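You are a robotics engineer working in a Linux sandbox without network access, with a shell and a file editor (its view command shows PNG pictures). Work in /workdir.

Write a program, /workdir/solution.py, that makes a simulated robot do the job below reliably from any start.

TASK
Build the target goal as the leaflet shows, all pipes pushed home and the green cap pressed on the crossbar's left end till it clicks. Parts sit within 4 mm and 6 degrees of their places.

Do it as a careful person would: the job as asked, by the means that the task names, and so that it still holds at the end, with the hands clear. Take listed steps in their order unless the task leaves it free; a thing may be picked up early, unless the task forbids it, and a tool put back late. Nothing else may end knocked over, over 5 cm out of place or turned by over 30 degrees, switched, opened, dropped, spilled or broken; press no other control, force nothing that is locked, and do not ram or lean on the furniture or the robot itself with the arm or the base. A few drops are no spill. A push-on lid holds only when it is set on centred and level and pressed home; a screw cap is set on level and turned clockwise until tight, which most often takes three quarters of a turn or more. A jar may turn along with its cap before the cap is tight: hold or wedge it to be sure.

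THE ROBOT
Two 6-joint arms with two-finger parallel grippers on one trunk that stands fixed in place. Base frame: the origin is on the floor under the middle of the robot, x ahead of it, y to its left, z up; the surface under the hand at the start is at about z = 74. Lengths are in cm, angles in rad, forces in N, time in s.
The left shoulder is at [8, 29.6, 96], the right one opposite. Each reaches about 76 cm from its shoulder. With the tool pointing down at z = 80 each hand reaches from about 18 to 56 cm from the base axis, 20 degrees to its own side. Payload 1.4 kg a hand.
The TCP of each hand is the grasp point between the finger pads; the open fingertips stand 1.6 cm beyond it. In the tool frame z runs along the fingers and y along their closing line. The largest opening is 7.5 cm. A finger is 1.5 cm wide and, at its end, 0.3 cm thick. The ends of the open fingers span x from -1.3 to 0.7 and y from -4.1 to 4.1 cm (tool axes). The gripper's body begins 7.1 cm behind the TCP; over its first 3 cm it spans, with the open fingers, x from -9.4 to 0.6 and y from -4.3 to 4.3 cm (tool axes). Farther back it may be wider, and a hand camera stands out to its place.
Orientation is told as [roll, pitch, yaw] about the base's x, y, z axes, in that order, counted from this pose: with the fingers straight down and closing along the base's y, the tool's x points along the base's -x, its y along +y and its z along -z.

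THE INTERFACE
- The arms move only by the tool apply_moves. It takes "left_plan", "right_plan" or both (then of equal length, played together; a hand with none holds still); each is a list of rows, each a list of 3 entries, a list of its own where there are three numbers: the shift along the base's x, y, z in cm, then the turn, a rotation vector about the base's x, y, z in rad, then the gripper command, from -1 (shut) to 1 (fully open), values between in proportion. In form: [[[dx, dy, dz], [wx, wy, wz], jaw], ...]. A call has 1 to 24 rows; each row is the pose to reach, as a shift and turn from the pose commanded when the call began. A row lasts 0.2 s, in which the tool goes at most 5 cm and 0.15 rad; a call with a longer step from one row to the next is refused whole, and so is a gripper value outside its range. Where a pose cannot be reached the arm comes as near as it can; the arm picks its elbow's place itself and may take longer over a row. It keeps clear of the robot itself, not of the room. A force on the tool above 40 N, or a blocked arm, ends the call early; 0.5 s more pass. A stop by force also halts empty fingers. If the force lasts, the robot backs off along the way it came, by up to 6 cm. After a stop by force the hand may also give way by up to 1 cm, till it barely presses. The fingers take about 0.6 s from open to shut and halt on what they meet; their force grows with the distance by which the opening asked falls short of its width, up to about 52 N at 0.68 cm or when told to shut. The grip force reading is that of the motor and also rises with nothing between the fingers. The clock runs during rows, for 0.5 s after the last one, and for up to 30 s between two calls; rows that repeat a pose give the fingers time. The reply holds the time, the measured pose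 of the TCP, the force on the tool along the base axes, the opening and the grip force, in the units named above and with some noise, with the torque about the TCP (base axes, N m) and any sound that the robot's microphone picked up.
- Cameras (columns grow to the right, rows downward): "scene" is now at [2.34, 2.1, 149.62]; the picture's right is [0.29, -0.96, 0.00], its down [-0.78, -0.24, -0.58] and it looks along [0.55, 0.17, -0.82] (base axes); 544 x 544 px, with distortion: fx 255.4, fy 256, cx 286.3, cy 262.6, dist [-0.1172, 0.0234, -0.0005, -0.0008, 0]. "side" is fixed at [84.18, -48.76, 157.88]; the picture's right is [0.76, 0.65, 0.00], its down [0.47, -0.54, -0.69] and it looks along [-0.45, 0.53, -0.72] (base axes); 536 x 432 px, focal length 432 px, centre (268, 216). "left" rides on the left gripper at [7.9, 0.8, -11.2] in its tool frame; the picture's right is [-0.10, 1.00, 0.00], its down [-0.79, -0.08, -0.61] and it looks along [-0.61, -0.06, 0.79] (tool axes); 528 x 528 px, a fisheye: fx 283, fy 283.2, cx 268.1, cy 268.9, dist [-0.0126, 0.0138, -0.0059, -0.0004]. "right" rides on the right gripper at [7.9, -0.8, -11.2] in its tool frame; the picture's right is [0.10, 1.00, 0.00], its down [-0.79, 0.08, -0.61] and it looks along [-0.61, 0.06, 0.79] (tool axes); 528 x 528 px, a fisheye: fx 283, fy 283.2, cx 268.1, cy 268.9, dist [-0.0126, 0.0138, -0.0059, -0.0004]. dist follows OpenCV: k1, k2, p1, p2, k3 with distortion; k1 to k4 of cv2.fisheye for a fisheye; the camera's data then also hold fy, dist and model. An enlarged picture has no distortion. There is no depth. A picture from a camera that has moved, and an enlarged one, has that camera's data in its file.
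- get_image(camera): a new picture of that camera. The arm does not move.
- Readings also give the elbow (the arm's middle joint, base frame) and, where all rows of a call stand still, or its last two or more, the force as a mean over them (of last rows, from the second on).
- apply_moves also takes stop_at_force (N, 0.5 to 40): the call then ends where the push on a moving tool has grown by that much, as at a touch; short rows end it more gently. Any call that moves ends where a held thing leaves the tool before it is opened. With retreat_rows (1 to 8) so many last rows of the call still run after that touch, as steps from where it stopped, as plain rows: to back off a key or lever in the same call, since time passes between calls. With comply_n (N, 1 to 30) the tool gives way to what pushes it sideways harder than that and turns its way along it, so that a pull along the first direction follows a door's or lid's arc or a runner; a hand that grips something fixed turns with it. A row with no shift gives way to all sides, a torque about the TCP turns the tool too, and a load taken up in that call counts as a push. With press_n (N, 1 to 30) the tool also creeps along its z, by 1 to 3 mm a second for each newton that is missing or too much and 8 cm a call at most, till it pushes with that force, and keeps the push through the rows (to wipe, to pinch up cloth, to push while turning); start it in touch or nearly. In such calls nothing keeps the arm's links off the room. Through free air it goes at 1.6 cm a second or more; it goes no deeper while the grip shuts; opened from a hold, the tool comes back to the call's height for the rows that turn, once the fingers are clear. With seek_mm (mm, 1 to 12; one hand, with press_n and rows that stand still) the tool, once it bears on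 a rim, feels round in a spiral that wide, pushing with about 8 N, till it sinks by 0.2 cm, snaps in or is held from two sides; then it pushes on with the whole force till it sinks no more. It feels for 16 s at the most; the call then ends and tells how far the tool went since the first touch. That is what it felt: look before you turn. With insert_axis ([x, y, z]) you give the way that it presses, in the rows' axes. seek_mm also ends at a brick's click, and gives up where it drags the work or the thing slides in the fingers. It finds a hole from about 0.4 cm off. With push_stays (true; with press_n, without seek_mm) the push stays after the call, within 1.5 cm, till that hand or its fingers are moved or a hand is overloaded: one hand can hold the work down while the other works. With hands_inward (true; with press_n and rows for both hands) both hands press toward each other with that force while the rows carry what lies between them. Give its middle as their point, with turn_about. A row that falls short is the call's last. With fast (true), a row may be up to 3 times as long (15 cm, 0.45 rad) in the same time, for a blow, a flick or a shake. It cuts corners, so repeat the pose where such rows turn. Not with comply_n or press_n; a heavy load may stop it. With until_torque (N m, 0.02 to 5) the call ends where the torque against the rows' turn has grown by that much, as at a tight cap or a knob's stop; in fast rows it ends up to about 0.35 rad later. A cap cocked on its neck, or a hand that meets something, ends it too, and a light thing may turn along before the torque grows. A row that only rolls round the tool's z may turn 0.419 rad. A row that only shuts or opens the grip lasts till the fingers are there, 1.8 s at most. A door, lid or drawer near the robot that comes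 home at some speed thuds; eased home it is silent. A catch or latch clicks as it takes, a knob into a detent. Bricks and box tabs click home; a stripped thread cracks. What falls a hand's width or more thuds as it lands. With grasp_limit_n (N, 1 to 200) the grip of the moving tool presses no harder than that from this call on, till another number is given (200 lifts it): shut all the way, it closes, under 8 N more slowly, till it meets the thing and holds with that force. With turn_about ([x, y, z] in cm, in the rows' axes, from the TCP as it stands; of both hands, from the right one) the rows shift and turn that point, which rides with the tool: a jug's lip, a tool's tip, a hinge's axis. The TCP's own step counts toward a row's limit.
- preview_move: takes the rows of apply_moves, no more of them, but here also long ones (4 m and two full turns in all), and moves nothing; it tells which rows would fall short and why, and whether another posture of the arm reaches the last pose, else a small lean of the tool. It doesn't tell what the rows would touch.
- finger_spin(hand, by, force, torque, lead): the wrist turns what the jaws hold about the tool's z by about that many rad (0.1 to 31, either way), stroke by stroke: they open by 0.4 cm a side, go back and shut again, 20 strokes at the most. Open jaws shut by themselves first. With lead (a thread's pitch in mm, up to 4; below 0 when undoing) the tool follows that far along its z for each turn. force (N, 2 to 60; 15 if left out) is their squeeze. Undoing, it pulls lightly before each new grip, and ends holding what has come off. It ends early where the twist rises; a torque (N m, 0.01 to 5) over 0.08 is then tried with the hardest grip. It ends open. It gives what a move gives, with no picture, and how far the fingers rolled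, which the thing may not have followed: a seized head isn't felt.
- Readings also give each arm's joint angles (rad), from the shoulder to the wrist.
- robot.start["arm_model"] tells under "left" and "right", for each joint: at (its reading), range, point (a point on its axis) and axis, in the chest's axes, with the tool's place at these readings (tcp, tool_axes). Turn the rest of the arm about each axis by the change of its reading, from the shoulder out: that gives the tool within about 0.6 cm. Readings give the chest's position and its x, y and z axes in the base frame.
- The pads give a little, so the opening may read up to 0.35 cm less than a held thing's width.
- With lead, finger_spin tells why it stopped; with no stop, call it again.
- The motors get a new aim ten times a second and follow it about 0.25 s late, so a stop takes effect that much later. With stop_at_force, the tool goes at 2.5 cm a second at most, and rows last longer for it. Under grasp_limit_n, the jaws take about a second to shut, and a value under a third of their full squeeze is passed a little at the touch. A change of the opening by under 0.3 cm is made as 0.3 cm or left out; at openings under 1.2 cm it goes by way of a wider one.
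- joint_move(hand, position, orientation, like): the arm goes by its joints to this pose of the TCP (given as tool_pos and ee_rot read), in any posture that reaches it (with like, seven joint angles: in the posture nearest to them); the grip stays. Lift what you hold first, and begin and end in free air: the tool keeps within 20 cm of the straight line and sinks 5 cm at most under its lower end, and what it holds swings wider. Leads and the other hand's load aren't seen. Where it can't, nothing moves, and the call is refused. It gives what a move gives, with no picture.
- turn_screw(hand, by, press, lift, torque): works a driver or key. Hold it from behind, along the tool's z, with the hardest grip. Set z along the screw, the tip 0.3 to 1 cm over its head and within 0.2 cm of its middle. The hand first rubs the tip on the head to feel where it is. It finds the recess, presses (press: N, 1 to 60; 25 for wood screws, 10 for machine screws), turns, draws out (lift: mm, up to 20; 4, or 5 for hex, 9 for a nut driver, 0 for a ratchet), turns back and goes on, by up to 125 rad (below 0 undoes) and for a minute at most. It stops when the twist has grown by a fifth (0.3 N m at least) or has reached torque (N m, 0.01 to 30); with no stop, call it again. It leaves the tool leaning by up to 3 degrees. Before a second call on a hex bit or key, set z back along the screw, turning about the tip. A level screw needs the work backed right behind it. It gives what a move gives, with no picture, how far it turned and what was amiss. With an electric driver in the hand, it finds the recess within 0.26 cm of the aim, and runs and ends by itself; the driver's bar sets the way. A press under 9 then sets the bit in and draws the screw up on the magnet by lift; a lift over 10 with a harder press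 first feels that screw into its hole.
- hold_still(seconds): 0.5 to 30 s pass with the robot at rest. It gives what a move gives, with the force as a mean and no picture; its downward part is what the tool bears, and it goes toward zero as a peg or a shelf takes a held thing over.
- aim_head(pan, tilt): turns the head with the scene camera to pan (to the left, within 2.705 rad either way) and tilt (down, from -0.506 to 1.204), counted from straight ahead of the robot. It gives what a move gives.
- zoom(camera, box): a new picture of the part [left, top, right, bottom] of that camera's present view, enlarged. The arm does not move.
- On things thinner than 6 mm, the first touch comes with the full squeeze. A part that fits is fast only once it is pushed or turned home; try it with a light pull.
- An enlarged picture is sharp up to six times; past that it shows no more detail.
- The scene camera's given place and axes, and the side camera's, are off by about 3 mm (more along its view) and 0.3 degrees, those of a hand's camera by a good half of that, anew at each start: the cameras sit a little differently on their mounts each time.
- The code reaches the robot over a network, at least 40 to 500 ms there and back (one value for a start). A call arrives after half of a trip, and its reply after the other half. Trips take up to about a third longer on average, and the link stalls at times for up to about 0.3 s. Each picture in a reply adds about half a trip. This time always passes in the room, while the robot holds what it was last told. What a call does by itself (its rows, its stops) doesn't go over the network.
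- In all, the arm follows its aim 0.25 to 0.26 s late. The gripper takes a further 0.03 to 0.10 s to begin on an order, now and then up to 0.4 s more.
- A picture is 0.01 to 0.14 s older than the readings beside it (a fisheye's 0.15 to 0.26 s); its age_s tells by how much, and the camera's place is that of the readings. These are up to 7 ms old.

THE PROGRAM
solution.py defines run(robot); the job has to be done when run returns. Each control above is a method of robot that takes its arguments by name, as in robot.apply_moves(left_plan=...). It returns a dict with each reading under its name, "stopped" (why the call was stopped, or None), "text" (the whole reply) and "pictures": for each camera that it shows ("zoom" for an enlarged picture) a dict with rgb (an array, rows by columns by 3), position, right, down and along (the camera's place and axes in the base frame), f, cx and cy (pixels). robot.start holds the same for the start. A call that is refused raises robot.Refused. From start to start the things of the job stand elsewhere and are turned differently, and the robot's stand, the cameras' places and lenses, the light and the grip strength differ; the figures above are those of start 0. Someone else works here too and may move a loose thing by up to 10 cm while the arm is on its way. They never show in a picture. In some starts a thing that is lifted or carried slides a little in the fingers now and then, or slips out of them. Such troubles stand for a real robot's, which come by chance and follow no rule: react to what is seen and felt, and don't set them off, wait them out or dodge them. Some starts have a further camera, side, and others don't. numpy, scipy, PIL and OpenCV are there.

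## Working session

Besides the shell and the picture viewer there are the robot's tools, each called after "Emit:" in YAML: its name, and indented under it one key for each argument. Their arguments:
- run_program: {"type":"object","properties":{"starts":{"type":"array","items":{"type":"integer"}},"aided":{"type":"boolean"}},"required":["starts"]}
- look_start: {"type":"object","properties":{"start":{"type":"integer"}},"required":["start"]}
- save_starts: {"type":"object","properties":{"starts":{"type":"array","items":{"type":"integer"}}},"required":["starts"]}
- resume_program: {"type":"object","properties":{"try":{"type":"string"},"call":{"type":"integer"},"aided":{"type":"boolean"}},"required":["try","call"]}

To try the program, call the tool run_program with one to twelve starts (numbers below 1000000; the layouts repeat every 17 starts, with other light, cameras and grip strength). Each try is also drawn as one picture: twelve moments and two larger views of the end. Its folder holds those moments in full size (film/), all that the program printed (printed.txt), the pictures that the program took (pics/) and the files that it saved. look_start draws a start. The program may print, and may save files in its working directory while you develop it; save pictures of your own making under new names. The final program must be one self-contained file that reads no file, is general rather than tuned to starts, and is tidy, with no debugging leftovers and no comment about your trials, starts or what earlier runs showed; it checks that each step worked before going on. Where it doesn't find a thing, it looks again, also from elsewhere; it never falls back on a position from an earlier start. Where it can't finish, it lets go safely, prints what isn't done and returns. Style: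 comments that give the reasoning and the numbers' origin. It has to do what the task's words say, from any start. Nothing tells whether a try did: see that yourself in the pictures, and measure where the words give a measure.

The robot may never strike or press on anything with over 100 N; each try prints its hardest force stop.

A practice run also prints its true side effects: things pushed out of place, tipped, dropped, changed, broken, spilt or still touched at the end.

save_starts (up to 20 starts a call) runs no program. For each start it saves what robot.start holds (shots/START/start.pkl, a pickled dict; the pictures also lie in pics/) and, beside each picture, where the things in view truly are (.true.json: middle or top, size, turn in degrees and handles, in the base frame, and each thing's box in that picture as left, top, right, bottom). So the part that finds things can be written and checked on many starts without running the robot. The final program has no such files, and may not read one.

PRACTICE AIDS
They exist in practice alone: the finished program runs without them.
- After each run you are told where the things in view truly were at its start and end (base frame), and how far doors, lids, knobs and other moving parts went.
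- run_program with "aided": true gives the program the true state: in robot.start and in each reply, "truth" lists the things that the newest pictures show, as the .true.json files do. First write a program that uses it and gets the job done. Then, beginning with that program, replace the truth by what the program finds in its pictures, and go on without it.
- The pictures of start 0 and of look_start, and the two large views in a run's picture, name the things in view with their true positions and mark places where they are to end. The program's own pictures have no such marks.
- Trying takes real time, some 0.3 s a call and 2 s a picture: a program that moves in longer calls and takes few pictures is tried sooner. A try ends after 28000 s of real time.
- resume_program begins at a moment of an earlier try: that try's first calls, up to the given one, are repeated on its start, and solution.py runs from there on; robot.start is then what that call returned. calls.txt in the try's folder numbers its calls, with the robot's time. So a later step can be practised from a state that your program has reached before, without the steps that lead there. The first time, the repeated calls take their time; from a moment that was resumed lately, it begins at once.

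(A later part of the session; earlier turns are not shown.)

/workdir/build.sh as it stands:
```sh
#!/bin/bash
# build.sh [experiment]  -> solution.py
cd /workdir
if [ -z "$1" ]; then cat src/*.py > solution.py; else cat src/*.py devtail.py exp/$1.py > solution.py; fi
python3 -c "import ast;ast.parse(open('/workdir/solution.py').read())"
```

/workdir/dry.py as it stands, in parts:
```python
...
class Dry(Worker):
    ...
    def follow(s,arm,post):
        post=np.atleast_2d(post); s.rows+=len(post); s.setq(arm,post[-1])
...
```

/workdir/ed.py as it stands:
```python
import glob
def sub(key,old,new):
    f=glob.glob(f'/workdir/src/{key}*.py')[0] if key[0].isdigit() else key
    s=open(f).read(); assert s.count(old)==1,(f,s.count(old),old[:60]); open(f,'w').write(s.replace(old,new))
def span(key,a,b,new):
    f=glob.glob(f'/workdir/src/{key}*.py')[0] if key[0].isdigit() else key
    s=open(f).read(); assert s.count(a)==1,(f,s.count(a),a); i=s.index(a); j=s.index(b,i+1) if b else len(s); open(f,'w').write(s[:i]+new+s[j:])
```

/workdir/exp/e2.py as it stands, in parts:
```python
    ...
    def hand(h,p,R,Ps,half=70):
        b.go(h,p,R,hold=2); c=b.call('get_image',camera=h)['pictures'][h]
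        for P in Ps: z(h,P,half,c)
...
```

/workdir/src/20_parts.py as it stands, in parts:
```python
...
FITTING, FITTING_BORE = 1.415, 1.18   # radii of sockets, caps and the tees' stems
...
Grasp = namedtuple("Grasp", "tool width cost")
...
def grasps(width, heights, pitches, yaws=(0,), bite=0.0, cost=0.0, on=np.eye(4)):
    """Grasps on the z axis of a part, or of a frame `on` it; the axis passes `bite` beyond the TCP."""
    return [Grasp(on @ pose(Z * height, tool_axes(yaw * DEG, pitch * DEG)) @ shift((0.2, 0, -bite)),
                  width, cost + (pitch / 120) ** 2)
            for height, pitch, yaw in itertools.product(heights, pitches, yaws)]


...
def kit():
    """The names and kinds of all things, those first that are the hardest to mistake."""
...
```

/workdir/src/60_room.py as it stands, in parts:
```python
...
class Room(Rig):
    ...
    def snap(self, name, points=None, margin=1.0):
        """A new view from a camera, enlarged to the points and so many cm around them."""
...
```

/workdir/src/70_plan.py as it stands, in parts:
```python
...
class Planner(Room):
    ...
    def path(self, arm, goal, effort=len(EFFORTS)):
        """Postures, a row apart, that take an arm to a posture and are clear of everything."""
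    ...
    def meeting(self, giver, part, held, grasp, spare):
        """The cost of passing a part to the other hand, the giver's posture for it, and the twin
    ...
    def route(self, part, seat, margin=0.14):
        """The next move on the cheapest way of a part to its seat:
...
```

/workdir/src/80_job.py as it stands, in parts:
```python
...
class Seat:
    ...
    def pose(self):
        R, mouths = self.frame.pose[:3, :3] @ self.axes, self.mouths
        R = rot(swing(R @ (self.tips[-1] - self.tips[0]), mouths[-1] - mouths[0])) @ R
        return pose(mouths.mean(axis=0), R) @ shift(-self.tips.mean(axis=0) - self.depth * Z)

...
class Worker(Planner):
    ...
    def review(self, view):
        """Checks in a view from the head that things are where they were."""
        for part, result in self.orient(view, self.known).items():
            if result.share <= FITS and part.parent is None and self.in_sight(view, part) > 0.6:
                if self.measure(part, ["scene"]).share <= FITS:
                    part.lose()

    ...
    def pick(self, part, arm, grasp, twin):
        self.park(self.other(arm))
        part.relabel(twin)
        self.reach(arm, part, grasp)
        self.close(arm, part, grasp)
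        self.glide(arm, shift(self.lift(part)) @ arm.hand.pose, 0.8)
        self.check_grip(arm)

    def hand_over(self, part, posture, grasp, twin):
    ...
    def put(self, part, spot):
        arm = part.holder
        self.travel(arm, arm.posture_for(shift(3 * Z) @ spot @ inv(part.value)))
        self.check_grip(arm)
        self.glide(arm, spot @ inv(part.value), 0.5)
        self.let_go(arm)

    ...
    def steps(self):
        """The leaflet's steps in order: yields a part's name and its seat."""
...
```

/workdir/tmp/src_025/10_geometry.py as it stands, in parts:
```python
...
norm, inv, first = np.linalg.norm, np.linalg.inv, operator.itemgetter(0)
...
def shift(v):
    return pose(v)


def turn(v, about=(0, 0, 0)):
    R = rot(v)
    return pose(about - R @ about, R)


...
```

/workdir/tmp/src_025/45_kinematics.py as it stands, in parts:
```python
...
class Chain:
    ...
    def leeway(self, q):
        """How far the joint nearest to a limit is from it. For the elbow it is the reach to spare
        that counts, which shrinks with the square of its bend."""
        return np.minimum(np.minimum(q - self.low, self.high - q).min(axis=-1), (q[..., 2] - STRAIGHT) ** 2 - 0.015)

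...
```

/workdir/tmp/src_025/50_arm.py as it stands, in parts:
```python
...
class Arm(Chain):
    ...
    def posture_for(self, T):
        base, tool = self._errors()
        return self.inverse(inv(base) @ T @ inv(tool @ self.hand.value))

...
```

View /workdir/tmp/m0.png

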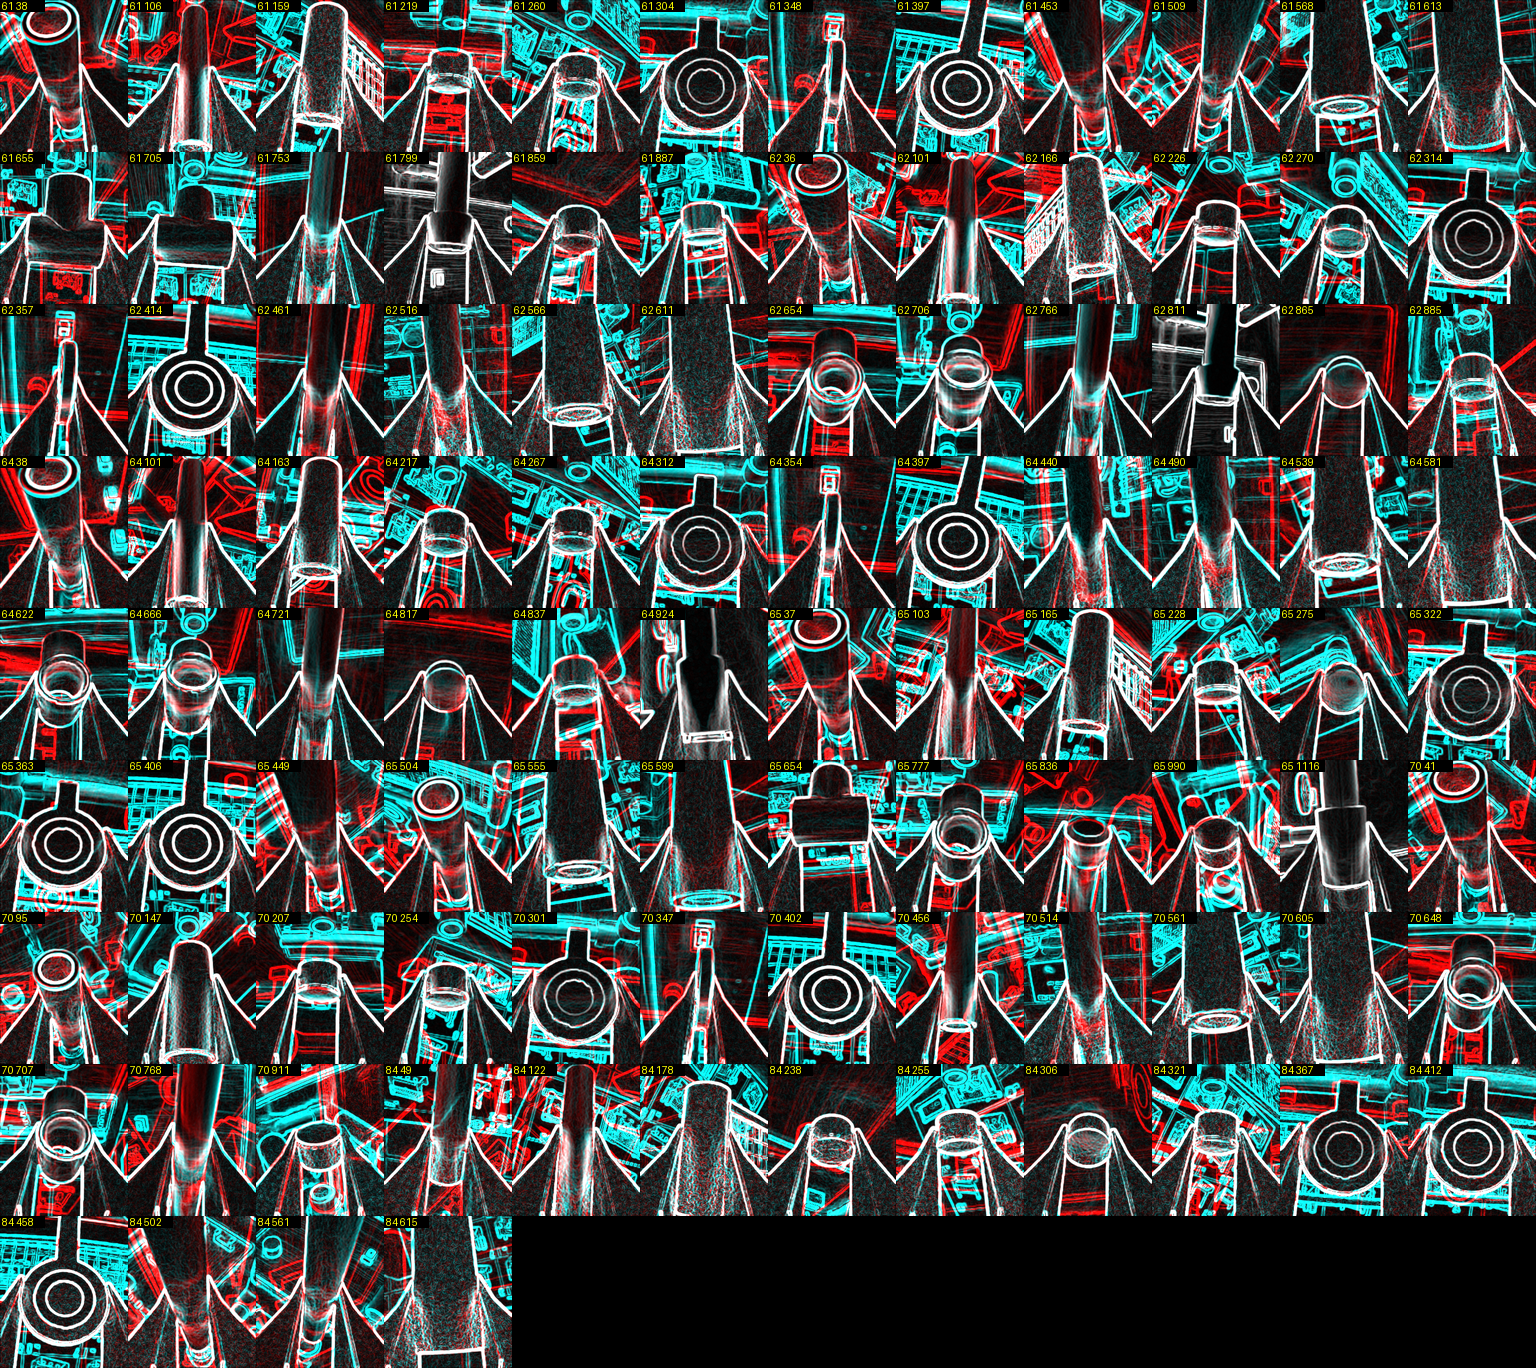

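View /workdir/tmp/m1.png

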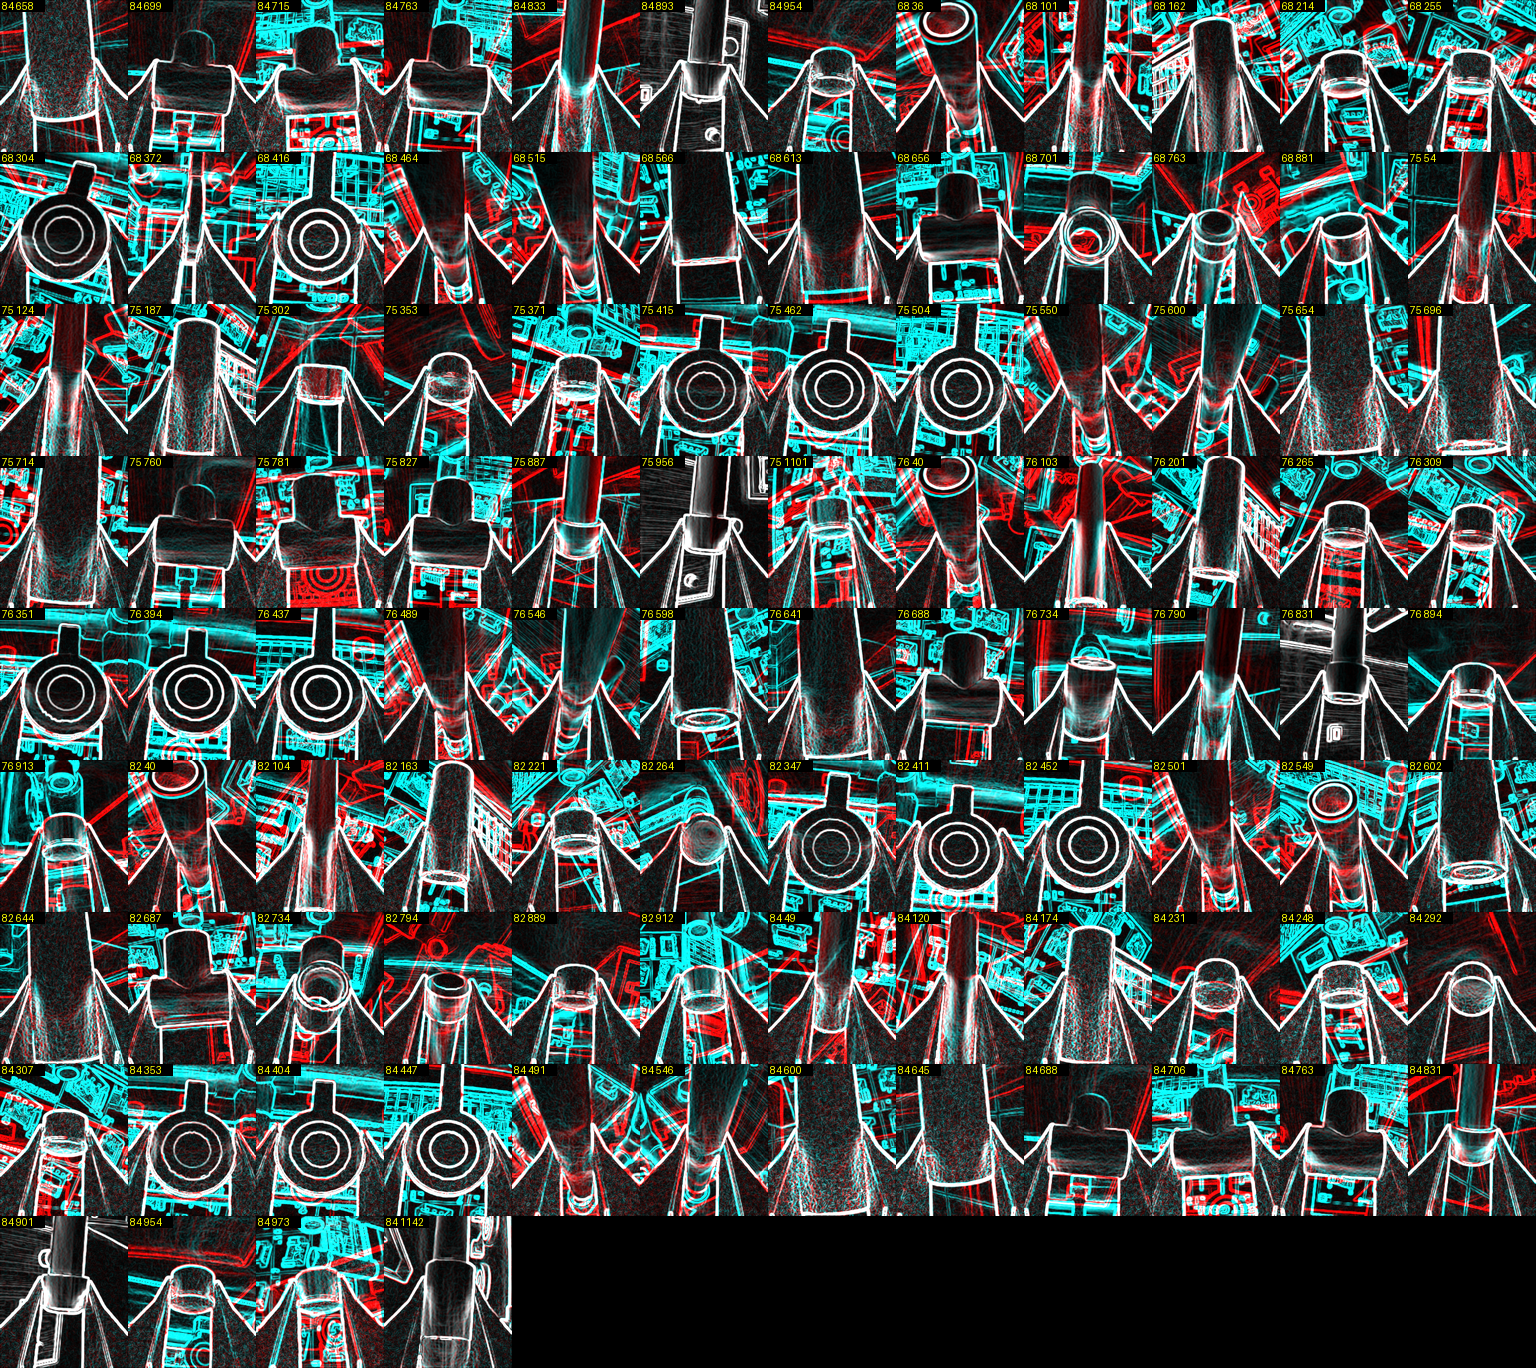

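```bash
cd /workdir && cat > exp/g1.py <<'E'
SQ=200; G=grasps(2*FITTING,[1.25],[22],bite=0.75)[0]
def yaw(job,arm):
    job.snap(arm.name); return [t['yaw'] for t in job.robot.last['truth'] if t['name']=='end cap']
def trips(job,arm,P,n,tag):
    ops=[arm.opening,yaw(job,arm)]
    try:
        for i in range(n):
            job.follow(arm,P); ops.append(arm.opening); job.follow(arm,P[::-1]); ops+=[arm.opening,yaw(job,arm)]
    finally: print(tag,len(P),*ops,arm.hand.pose[:3,3],job.robot.last.get('clock'))
def experiment(robot,job,tag):
    for p,(n,k) in zip(job.parts,kit()): p.kind=k._replace(squeeze=SQ)
    name,seat=list(job.steps())[-1]; job.seat=seat
    part=[p for p in job.parts if p.name==name][0]
    job.review(job.snap("scene", [part.centre for part in job.pieces], 10))
    job.pick(part,*job.route(part,seat)[1:])
    job.put(part,*job.route(part,seat)[1:])
    _,arm,g,twin=job.route(part,seat)
    job.pick(part,arm,G,twin)
    far=arm.posture_for(shift(22*Z)@arm.hand.pose@turn(Y*-0.25))
    if arm.leeway(far)<.1: far=arm.posture_for(shift(22*Z)@arm.hand.pose@turn(Y*0.25))
    P=job.path(arm,far)
    try: trips(job,arm,P,12,'left fast')
    except Setback as e: print(str(e)[:60])
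E
./build.sh g1
```

```text
(no output)
```

Emit:
resume_program:
  try: "026_start78"
  call: 830
  aided: true

```text
start 78: the program ran to its end; ended at 1764 s after 42 calls; force stops 0; side effects: none; picture: runs/032_start78/film.png
truly, at the start (base frame, cm): goal frame middle [46.0, -6.0, 76.9], turned -96.0 degrees; long pipe middle [37.5, 23.1, 76.9], turned -90.0 degrees; short pipe middle [56.0, 23.2, 76.9], turned -90.0 degrees; post pad middle [32.5, 34.3, 80.1], turned 24.0 degrees; tee fitting middle [31.8, -28.0, 77.3], turned -90.0 degrees; slip cap middle [44.7, -28.4, 75.7], turned 167.0 degrees; long pipe middle [37.5, 17.6, 76.9], turned -90.0 degrees; short pipe middle [56.0, 17.7, 76.9], turned -90.0 degrees; post pad middle [42.4, 34.8, 80.1], turned 175.0 degrees; tee fitting middle [39.3, -28.0, 77.3], turned -90.0 degrees; slip cap middle [50.2, -32.4, 75.7], turned 180.0 degrees; net panel middle [44.8, -43.5, 78.6], turned 0.0 degrees; yellow target middle [44.8, -36.5, 78.4], turned -90.0 degrees; blue target middle [54.8, -36.5, 80.4], turned -90.0 degrees; orange target middle [34.8, -36.5, 78.4], turned -90.0 degrees; crossbar middle [45.9, 28.7, 76.9], turned -90.0 degrees
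truly, at the end (base frame, cm): goal frame middle [46.0, -6.0, 76.9], turned -96.0 degrees; post pad middle [38.9, -17.8, 85.4], turned -85.0 degrees; tee fitting middle [38.8, -17.8, 94.2], turned -96.0 degrees; slip cap middle [53.2, 5.9, 89.2], turned 129.0 degrees; post pad middle [41.3, 7.1, 85.4], turned 112.0 degrees; tee fitting middle [41.3, 7.1, 94.2], turned -96.0 degrees; slip cap middle [50.8, -19.0, 89.2], turned -79.0 degrees; net panel middle [52.0, -6.6, 83.9], turned 84.0 degrees; yellow target middle [46.2, 0.8, 78.2], turned -96.0 degrees; blue target middle [45.5, -6.0, 80.2], turned -96.0 degrees; orange target middle [44.8, -12.7, 78.2], turned 84.0 degrees; crossbar middle [40.0, -5.6, 95.3], turned -6.0 degrees; end cap middle [33.0, -6.3, 75.1], turned 25.0 degrees; parts tray middle [44.8, -35.0, 75.2], turned -90.0 degrees; parts tray middle [45.9, 26.1, 75.4], turned -91.0 degrees
left fast 12 2.73 [44.0] 2.73 2.73 [43.0] 2.73 2.73 [43.0] 2.73 2.73 [43.0] [ 31.64  -6.92 100.18] 1763.5
stopped in row 11 (left hand): the held thing left the tool;
```

```bash
cd /workdir && python3 - <<'E'
from ed import *
span('exp/g1.py','    job.put(part','    try: trips','''    arm=job.left; held=Grasp(inv(part.value),2.83,0)
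    o=[(job.meeting(job.right,part,held,g,.07),g) for g in grasps(2*FITTING,[1.0],(-90,-105,-120,-135),bite=0.4)+grasps(2*FITTING,[1.25],(-90,-75),bite=0.75)]
    print([round(x[0][0],1) for x in o])
    (c,q,tw),g=[x for x in o if np.isfinite(x[0][0])][0]
    job.hand_over(part,q,g,tw)
    far=arm.posture_for(shift(14*Z+10*Y)@arm.hand.pose)
    P=job.path(arm,far)
''')
sub('exp/g1.py',"P,12,'left","P,30,'left")
E
./build.sh g1; cat src/40_vision.py
```

```text
# ======================================================================================
# Pictures, and fitting the parts' edges to them.
# ======================================================================================

# Hue (middle and half width, degrees) and least saturation of the kit's colours.
HUES = {"red": (0, 13, 0.5), "orange": (20, 10, 0.66), "yellow": (51, 12, 0.68),
        "green": (120, 56, 0.25), "blue": (222, 25, 0.36)}
# The share of a part's edge points that fit a picture, the same on its worst side, and their number.
Fit = namedtuple("Fit", "share worst points")
FITS = 0.42                  # a wrong pose seldom gets this share, a right one nearly always
ABSENT = 0.25                # below this share a part just isn't there
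EDGE_BIAS = np.array([0.4, 0.25, 0.25, 0.2, 0.2])    # pixels, see refine()
BINS = 8                     # edge directions told apart in the coarse search


def ramp(value, low, high):
    return np.clip((value - low) / (high - low), 0, 1)


def sample(image, uv):
    """Bilinear values of an image at a 2-d array of places."""
    return cv2.remap(image, uv.astype(np.float32), None, cv2.INTER_LINEAR,
                     borderMode=cv2.BORDER_REPLICATE)


def camera_pose(picture):
    axes = np.array([picture["right"], picture["down"], picture["along"]]).T
    return pose(picture["position"], Rotation.from_matrix(axes).as_matrix())


def white_balance(picture):
    """Gains that undo a camera's colour cast: the palest things in sight are white or grey."""
    pixels = np.asarray(picture["rgb"], float).reshape(-1, 3)
    pixels = pixels[pixels.max(axis=1) < 248]
    paleness = pixels.min(axis=1)
    white = np.median(pixels[paleness >= np.quantile(paleness, 0.97)], axis=0)
    return np.clip(white.mean() / white, 0.88, 1.14)


class Lens:
    """The projection of one picture."""

    def __init__(self, picture):
        self.f = np.array([picture["f"], picture.get("fy") or picture["f"]])
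        self.c = np.array([picture["cx"], picture["cy"]]) - 0.5   # to pixel indices
        self.dist, self.fisheye = picture.get("dist"), picture.get("model") == "fisheye"
        self.size = np.array(picture["rgb"].shape[1::-1])

    def project(self, points):
        """Pixels of points given in the camera's axes; far outside for those behind it."""
        xy, z = points[..., :2], points[..., 2:]
        if self.fisheye:
            r = norm(xy, axis=-1, keepdims=True) + 1e-9
            angle = np.arctan2(r, z)
            bent = angle * np.polyval([*self.dist[::-1], 1], np.minimum(angle, 1.4) ** 2)
            return xy / r * bent * self.f + self.c
        xy = np.where(z > 0.1, xy / np.maximum(z, 0.1), 50.0)
        if self.dist is not None:
            k1, k2, p1, p2, k3 = self.dist
            x, y = xy[..., :1], xy[..., 1:]
            rr = np.minimum(x * x + y * y, 3.0)
            xy = (xy * (1 + rr * (k1 + rr * (k2 + rr * k3)) + 2 * (p1 * y + p2 * x))
                  + rr * np.array([p2, p1]))
        return xy * self.f + self.c

    def shows(self, uv, margin=3):
        inside = np.all((uv > margin) & (uv < self.size - 1 - margin), axis=-1)
        if self.fisheye:     # the lens leaves the picture's corners black
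            inside &= norm(uv - self.c, axis=-1) < 0.56 * self.size[0] - margin
        return inside


class View(Lens):
    """A picture, the node of the camera that took it, and maps of its edges and colours."""

    def __init__(self, picture, camera, balance=(1, 1, 1)):
        super().__init__(picture)
        self.camera = camera
        self.rgb = np.asarray(picture["rgb"], np.float32) * np.float32(balance)
        self.smooth = cv2.GaussianBlur(self.rgb, (0, 0), 0.9)
        self.gx = cv2.Scharr(self.smooth, cv2.CV_32F, 1, 0, scale=1 / 32)
        self.gy = cv2.Scharr(self.smooth, cv2.CV_32F, 0, 1, scale=1 / 32)
        # Most of a picture is plain, so a low quantile of the slope measures the grain.
        self.grain = max(0.25, float(np.quantile(np.hypot(self.gx, self.gy)[::3, ::3], 0.35)))
        # A grey table may pass for white or black, but a part is still lighter or darker than it.
        self.shades = {"white": np.log(self.smooth.min(axis=2) + 20), "black": -np.log(self.smooth.max(axis=2) + 20)}
        self._colours, self._distances = {}, None

    @property
    def eye(self):
        return self.camera.pose[:3, 3]

    def pixels(self, points):
        return self.project(apply(inv(self.camera.pose), points))

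    def index(self, uv):
        """Indices of the nearest pixels in the flattened picture."""
        uv = np.clip(uv + 0.5, 0, self.size - 1).astype(np.int32)
        return uv[..., 1] * self.size[0] + uv[..., 0]

    def colour(self, name):
        """How well each pixel suits a colour of the kit, from 0 to 1."""
        if name not in self._colours:
            hue, sat, val = cv2.split(cv2.cvtColor(self.smooth / 255, cv2.COLOR_RGB2HSV))
            if name == "white":
                like = ramp(-sat, -0.36, -0.22) * ramp(val, 0.15, 0.33)
            elif name == "black":
                like = ramp(-val, -0.46, -0.32) * ramp(-sat * val, -0.19, -0.11)
            else:
                middle, width, least = HUES[name]
                off = np.abs((hue - middle + 180) % 360 - 180)
                least = least - 0.15 * ramp(val, 0.93, 1)        # glare washes colours out
                like = ramp(width - off, -3, 2) * ramp(sat - least, -0.08, 0.04) * ramp(sat * val, 0.04, 0.1)
            self._colours[name] = like.astype(np.float32)
        return self._colours[name]

    def distances(self):
        """For each edge direction, the distance of each pixel from such an edge."""
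        if self._distances is None:
            strongest = np.argmax(self.gx ** 2 + self.gy ** 2, axis=2)[..., None]
            gx, gy = (np.take_along_axis(g, strongest, 2)[..., 0] for g in (self.gx, self.gy))
            low = 1.2 + 1.5 * self.grain
            edge = cv2.Canny(np.int16(gx * 50), np.int16(gy * 50), low * 50, low * 100, L2gradient=True) > 0
            angle = np.arctan2(gy, gx) * BINS / np.pi
            self._distances = np.array([
                cv2.distanceTransform(
                    np.uint8(~(edge & (np.abs((angle - k + BINS / 2) % BINS - BINS / 2) < 1))),
                    cv2.DIST_L2, 3) for k in range(BINS)])
        return self._distances


def hidden(points, eye, blockers):
    """Which points are hidden by any of the blockers, each (pose, solids, growth)."""
    result = np.zeros(len(points), bool)
    rays = unit(points - eye)
    for T, solids, grow in blockers:
        back = inv(T)
        local, local_eye, local_rays = apply(back, points), apply(back, eye), rays @ T[:3, :3]
        for solid in solids:
            to = solid.centre - local_eye
            near = (to @ to - (local_rays @ to) ** 2 < (solid.reach + abs(grow) * 2) ** 2) & ~result
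            if near.any():
                result[near] = solid.hides(local[near], local_eye, grow)
    return result


class Edges:
    """Points along the edges of a part that a view should show, some pixels apart."""

    def __init__(self, view, part, blockers=(), T=None, spacing=5.0):
        T = part.pose if T is None else T
        eye = view.eye
        local_eye = apply(inv(T), eye)
        self.view, self.part = view, part
        columns = [[], [], [], [], []]
        for solid in part.solids:
            if solid.colour:
                step = spacing * max(norm(solid.centre - local_eye) - solid.reach / 2, 5) / view.f[0]
                for points, tangent, out, outline in solid.edges(local_eye, step):
                    n = len(points)
                    values = (points, np.broadcast_to(tangent, (n, 3)), np.broadcast_to(out, (n, 3)),
                              np.broadcast_to(outline, n), np.full(n, solid.colour))
                    for column, value in zip(columns, values):
                        column.append(value)
        columns = [np.concatenate(column) for column in columns]
        points = apply(T, columns[0])
        keep = view.shows(view.pixels(points))
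        keep[keep] = ~hidden(points[keep], eye, [(T, part.solids, -0.02), *blockers])
        self.points, self.tangents, self.outward, self.outline, self.colours = (c[keep] for c in columns)
        self.project(T)

    def __len__(self):
        return len(self.points)

    def project(self, T):
        """Sets the points' pixels, normals, and pixel motion per motion of the part."""
        to_camera = inv(self.view.camera.pose) @ T
        points = apply(to_camera, self.points)
        self.uv = self.view.project(points)
        slope = np.stack([self.view.project(points + 1e-3 * axis) - self.uv
                          for axis in to_camera[:3, :3].T], axis=2) * 1e3
        along = unit(np.einsum("nij,nj->ni", slope, self.tangents))
        normal = along[:, ::-1] * [1, -1]
        outward = np.einsum("nij,nj,ni->n", slope, self.outward, normal)
        self.normal = normal * np.where(outward < 0, -1, 1)[:, None]
        self.flow = np.concatenate([slope, np.cross(self.points[:, None], slope)], axis=2)

    def motion(self):
        """How the part moves against the camera, in its own axes, with each unknown."""
        return adjoint(inv(self.part.pose)) @ (self.part.motion() - self.view.camera.motion())

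    def colour_at(self, offsets):
        """How well the picture suits the part's colour at these offsets along each normal."""
        like = np.zeros((len(self), len(offsets)))
        for name in set(self.colours):
            pick = self.colours == name
            like[pick] = sample(self.view.colour(name), self.across(offsets)[pick])
        return like

    def across(self, offsets):
        return self.uv[:, None] + offsets[None, :, None] * self.normal[:, None]

    def match(self, reach):
        """Offset along its normal of each point's likeliest edge, and a weight from 0 to 1."""
        view, rows = self.view, np.arange(len(self))
        offsets = np.arange(-np.ceil(reach) - 1, np.ceil(reach) + 2)
        tangent = self.normal[:, ::-1] * [1, -1]
        line = self.across(offsets)
        gx, gy = (sum(sample(g, line + k * tangent[:, None]) for k in (-1.2, 0, 1.2)) / 3
                  for g in (view.gx, view.gy))
        nx, ny = self.normal[:, 0, None, None], self.normal[:, 1, None, None]
        rise = gx * nx + gy * ny
        across, along = norm(rise, axis=2), norm(gx * ny - gy * nx, axis=2)
        before, here, after = across[:, :-2], across[:, 1:-1], across[:, 2:]
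        floor = 0.6 + 2.0 * view.grain
        good = (here >= before) & (here > after) & (here > floor) & (along[:, 1:-1] < 0.45 * here)
        # An outline has the part's colour inside it, and that of a black part can't darken outward.
        coloured = np.maximum(*(self.colour_at(offsets[1:-1] - depth) for depth in (2, 4))) > 0.3
        darkens = (self.colours == "black")[:, None] & (rise[:, 1:-1].sum(axis=2) < -12)
        good &= ~self.outline[:, None] | coloured & ~darkens
        strength = good * here / (here + 3 * floor)
        best = np.argmax(strength * np.sqrt(here) * np.exp(-(offsets[1:-1] / reach) ** 2), axis=1)
        a, b, c = before[rows, best], here[rows, best], after[rows, best]
        peak = np.clip((a - c) / np.minimum(2 * (a - 2 * b + c), -1e-6), -0.5, 0.5)
        return offsets[1:-1][best] + peak, strength[rows, best]

    def contrast(self, uv, depth, pick):
        """For each row of trial pixels, how clearly (0 to 1) the part's colour ends at each picked point."""
        inside, outside = (self.view.index(uv + k * depth * self.normal[pick]) for k in (-1, 1))
        result = np.zeros(inside.shape)
        for name in set(self.colours[pick]):
            some, like = self.colours[pick] == name, self.view.colour(name).ravel()
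            shade = self.view.shades.get(name, like).ravel()
            result[:, some] = like[inside[:, some]] * ramp(shade[inside[:, some]] - shade[outside[:, some]], 0.05, 0.3)
        return result

    def misfit(self, uv, reach, pick):
        """Mean cost of the picked points for each row of trial pixels: 0 if edges and colours suit."""
        view, normal, index = self.view, self.normal[pick], self.view.index
        bins = np.round(np.arctan2(normal[:, 1], normal[:, 0]) * BINS / np.pi).astype(np.int32) % BINS
        cost = np.minimum(view.distances().ravel()[index(uv) + bins * view.size.prod()] / reach, 1)
        for name in set(self.colours[pick]):
            rim = (self.colours[pick] == name) & self.outline[pick]
            like = view.colour(name).ravel()
            cost[:, rim] += 0.6 * (1 - like[index(uv[:, rim] - 3 * normal[rim])])
            if name != "white":
                cost[:, rim] += 0.3 * like[index(uv[:, rim] + 3 * normal[rim])]
        return cost.mean(axis=1)


def coarse_step(belief, edge_sets, rng):
    """Searches the poses that the belief allows for the one whose edges suit the picture
    best, by narrowing a cloud of random trials, and returns the step to it."""
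    total = sum(len(e) for e in edge_sets)
    picks = [rng.permutation(len(e))[:max(8, 200 * len(e) // total)] for e in edge_sets]
    flow = np.concatenate([(e.flow[k] @ e.motion()).reshape(-1, len(belief.P))
                           for e, k in zip(edge_sets, picks)])
    variance, axes = np.linalg.eigh(belief.P)
    root = axes * np.sqrt(np.maximum(variance, 0))
    variance, axes = np.linalg.eigh((flow @ root).T @ (flow @ root) / (len(flow) / 2))
    sway = np.sqrt(variance[variance > 1.0])         # pixels per standard deviation
    if len(sway) == 0 or sway.max() < 2:
        return np.zeros(len(belief.P))
    basis = root @ axes[:, variance > 1.0]
    moves = np.float32(flow @ basis)
    reach = np.clip(sway.max() / 3, 3, 14)
    trials = rng.normal(size=(int(np.clip(200 * sway.max(), 600, 5000)), len(sway))) * 1.4
    trials[0] = 0
    while True:
        shifts = (np.float32(trials) @ moves.T).reshape(len(trials), -1, 2)
        cost, start = 0.004 * np.sum(trials ** 2, axis=1), 0
        for e, k in zip(edge_sets, picks):
            uv = np.float32(e.uv[k]) + shifts[:, start:start + len(k)]
            cost += e.misfit(uv, reach, k) * len(k) / shifts.shape[1]
            start += len(k)
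        best = trials[np.argsort(cost)[:30]]
        if reach < 2.2:
            return basis @ best[0]
        reach *= 0.75
        scatter = rng.normal(size=(600, len(sway))) * np.minimum(0.6 * reach / sway, 0.7)
        trials = np.vstack([best, np.repeat(best, 20, axis=0) + scatter])


def refine(belief, edge_sets, prior, step, reaches):
    """Iterated Kalman update from the edges found near the predicted ones."""
    P = prior[0]
    for reach in reaches:
        belief.restore(prior, step)
        blocks = []
        for e in edge_sets:
            e.project(e.part.pose)
            # Blur, glare and shading make a part look a little fatter, shifted or squashed. No
            # number of points averages that out, so these are five more unknowns.
            nx, ny = e.normal.T
            J = np.c_[np.einsum("nij,ni->nj", e.flow, e.normal),
                      e.outline, nx, ny, nx * nx - ny * ny, 2 * nx * ny]
            blocks.append((J, *e.match(reach)))
        G = np.vstack([e.motion() for e in edge_sets])
        GP = G @ P
        S, start = GP @ G.T, G @ step
        change = np.zeros((len(blocks), 11))
        for width in (2 * reach, reach, max(0.6 * reach, 1.5)):
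            info, pull, biases = np.zeros_like(S), np.zeros(len(S)), []
            for i, ((J, offset, weight), e) in enumerate(zip(blocks, edge_sets)):
                k = slice(6 * i, 6 * i + 6)
                w = weight * np.maximum(1 - ((offset - J @ change[i]) / width) ** 2, 0) ** 2
                sums = (J.T * w) @ np.c_[J, offset]
                biases.append(inv(sums[6:, 6:11] + np.diag(EDGE_BIAS ** -2)) @ sums[6:])
                sums = sums[:6] - sums[:6, 6:11] @ biases[-1]
                H, g = sums[:, :6], sums[:, 11]
                # The model, too, is only good to 0.1 mm and 0.1 degree.
                A = adjoint(shift(e.points.mean(axis=0)))
                damp = inv(np.eye(6) + H @ A @ np.diag(sigmas(0.01, 0.1 * DEG) ** 2) @ A.T)
                info[k, k], pull[k] = damp @ H, damp @ (g + H @ start[k])
            gain = inv(np.eye(len(S)) + info @ S)
            change[:, :6] = (S @ gain @ pull - start).reshape(-1, 6)
            change[:, 6:] = [bias[:, 11] - bias[:, :6] @ c[:6] for bias, c in zip(biases, change)]
        step = GP.T @ gain @ pull
    belief.restore(prior, step)
    shrink = GP.T @ gain @ info @ GP
    belief.P = P - (shrink + shrink.T) / 2
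    return step


def worst_side(scores, normals):
    """The lowest mean score among the sides of an outline. A pipe's long sides fit wherever it
    is along its axis, so its ends have to be judged on their own."""
    sides = np.maximum(normals @ ROUND[::2, :2, 0].T, 0) ** 4
    return np.min((scores @ sides + 0.5) / (sides.sum(axis=0) + 1), axis=-1)


def best_places(edges, pick, T, places, scale):
    """Shifts the outline of a part at pose T to places 1 cm apart, then more finely around the best
    of them. Returns the few poses that suit best, each with its cost."""
    edges.project(shift(places.mean(axis=0)) @ T)
    for steps in ([0], [-0.33, 0, 0.33]):
        places = (places[:, None] + list(itertools.product(steps, steps, [0]))).reshape(-1, 3)
        uv = edges.view.pixels(places[:, None] + apply(T, edges.points[pick]))
        contrast = edges.contrast(uv, 0.6 * scale, pick)
        costs = (edges.misfit(uv, scale, pick) - contrast.mean(axis=1)
                 - worst_side(contrast, edges.normal[pick]) / 2)
        order = np.argsort(costs)[:10]
        places = places[order]
    return [(cost, shift(place) @ T) for cost, place in zip(costs[order], places)]


def agreement(edges):
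    """How well a part lies on the edges of a view."""
    edges.project(edges.part.pose)
    offset, weight = edges.match(2.5)
    fits, rim = (weight > 0) & (np.abs(offset) < 1.2 + edges.view.f[0] / 1500), edges.outline
    counts = np.where(rim, 1.0, 0.4)                 # creases are often too faint to see
    if edges.part.is_pipe:       # only the last 2 cm show at which end the crossbar has its collar
        rim = rim & (np.abs(edges.points[:, 2] - edges.part.middle[2]) > edges.part.middle[2] - 2)
    return Fit(np.average(fits, weights=counts), worst_side(fits[rim], edges.normal[rim]), len(fits))


def overall(fits):
    """One Fit for several: a geometric mean, so that a good one can't make up for a bad one."""
    if not fits:
        return Fit(0.5, 0.3, 0)
    share, worst, points = np.array(list(fits)).T
    means = np.exp(np.average(np.log(np.maximum([share, worst], 0.05)), 1, np.minimum(points, 80)))
    return Fit(*means, points.sum())


def fit(belief, views, parts, blockers, rng):
    """Updates the belief from the edges of these parts in all the views at once, leaving out
    parts that fit badly. Returns the Fit of each part in sight."""
    def trace():
        sets = [Edges(view, part, [b[1:] for b in around if b[0] is not part])
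                for view in views for around in [blockers(view.camera)] for part in parts]
        return [e for e in sets if len(e) >= 10]

    prior, results = belief.save(), {}
    while sets := trace():
        step = coarse_step(belief, sets, rng)
        for reaches in ((5, 3.5), (2.5, 2)):
            belief.restore(prior, step)
            sets = trace() or sets
            step = refine(belief, sets, prior, step, reaches)
        seen = [part for part in parts if any(e.part is part for e in sets)]
        results.update({part: overall([agreement(e) for e in sets if e.part is part]) for part in seen})
        parts = [part for part in seen if results[part].share > FITS]
        if parts == seen:
            break
        belief.restore(prior)
    return results
```

Emit:
resume_program:
  try: "026_start78"
  call: 830
  aided: true

```text
start 78: the program ran to its end; ended at 1725 s after 30 calls; force stops 0; side effects: goal end is still touched; picture: runs/033_start78/film.png
truly, at the start (base frame, cm): goal frame middle [46.0, -6.0, 76.9], turned -96.0 degrees; long pipe middle [37.5, 23.1, 76.9], turned -90.0 degrees; short pipe middle [56.0, 23.2, 76.9], turned -90.0 degrees; post pad middle [32.5, 34.3, 80.1], turned 24.0 degrees; tee fitting middle [31.8, -28.0, 77.3], turned -90.0 degrees; slip cap middle [44.7, -28.4, 75.7], turned 167.0 degrees; long pipe middle [37.5, 17.6, 76.9], turned -90.0 degrees; short pipe middle [56.0, 17.7, 76.9], turned -90.0 degrees; post pad middle [42.4, 34.8, 80.1], turned 175.0 degrees; tee fitting middle [39.3, -28.0, 77.3], turned -90.0 degrees; slip cap middle [50.2, -32.4, 75.7], turned 180.0 degrees; net panel middle [44.8, -43.5, 78.6], turned 0.0 degrees; yellow target middle [44.8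, -36.5, 78.4], turned -90.0 degrees; blue target middle [54.8, -36.5, 80.4], turned -90.0 degrees; orange target middle [34.8, -36.5, 78.4], turned -90.0 degrees; crossbar middle [45.9, 28.7, 76.9], turned -90.0 degrees
truly, at the end (base frame, cm): goal frame middle [46.0, -6.0, 76.9], turned -96.0 degrees; post pad middle [38.9, -17.8, 85.4], turned -85.0 degrees; tee fitting middle [38.8, -17.8, 94.2], turned -96.0 degrees; slip cap middle [53.2, 5.9, 89.2], turned 129.0 degrees; post pad middle [41.3, 7.1, 85.4], turned 112.0 degrees; tee fitting middle [41.3, 7.1, 94.2], turned -96.0 degrees; slip cap middle [50.8, -19.0, 89.2], turned -79.0 degrees; net panel middle [52.0, -6.6, 83.9], turned 84.0 degrees; yellow target middle [46.2, 0.8, 78.2], turned -96.0 degrees; blue target middle [45.5, -6.0, 80.2], turned -96.0 degrees; orange target middle [44.8, -12.7, 78.2], turned 84.0 degrees; crossbar middle [40.0, -5.6, 95.3], turned -6.0 degrees; end cap middle [48.6, 8.8, 113.1], turned -14.0 degrees; parts tray middle [45.9, 26.1, 75.4], turned -91.0 degrees
[inf, inf, np.float64(1.9), np.float64(2.3), np.float64(1.7), np.float64(2.1)]
left fast 18 2.71 [-14.0] [ 48.42   9.01 113.31] 1725.0
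the arm fell short
```

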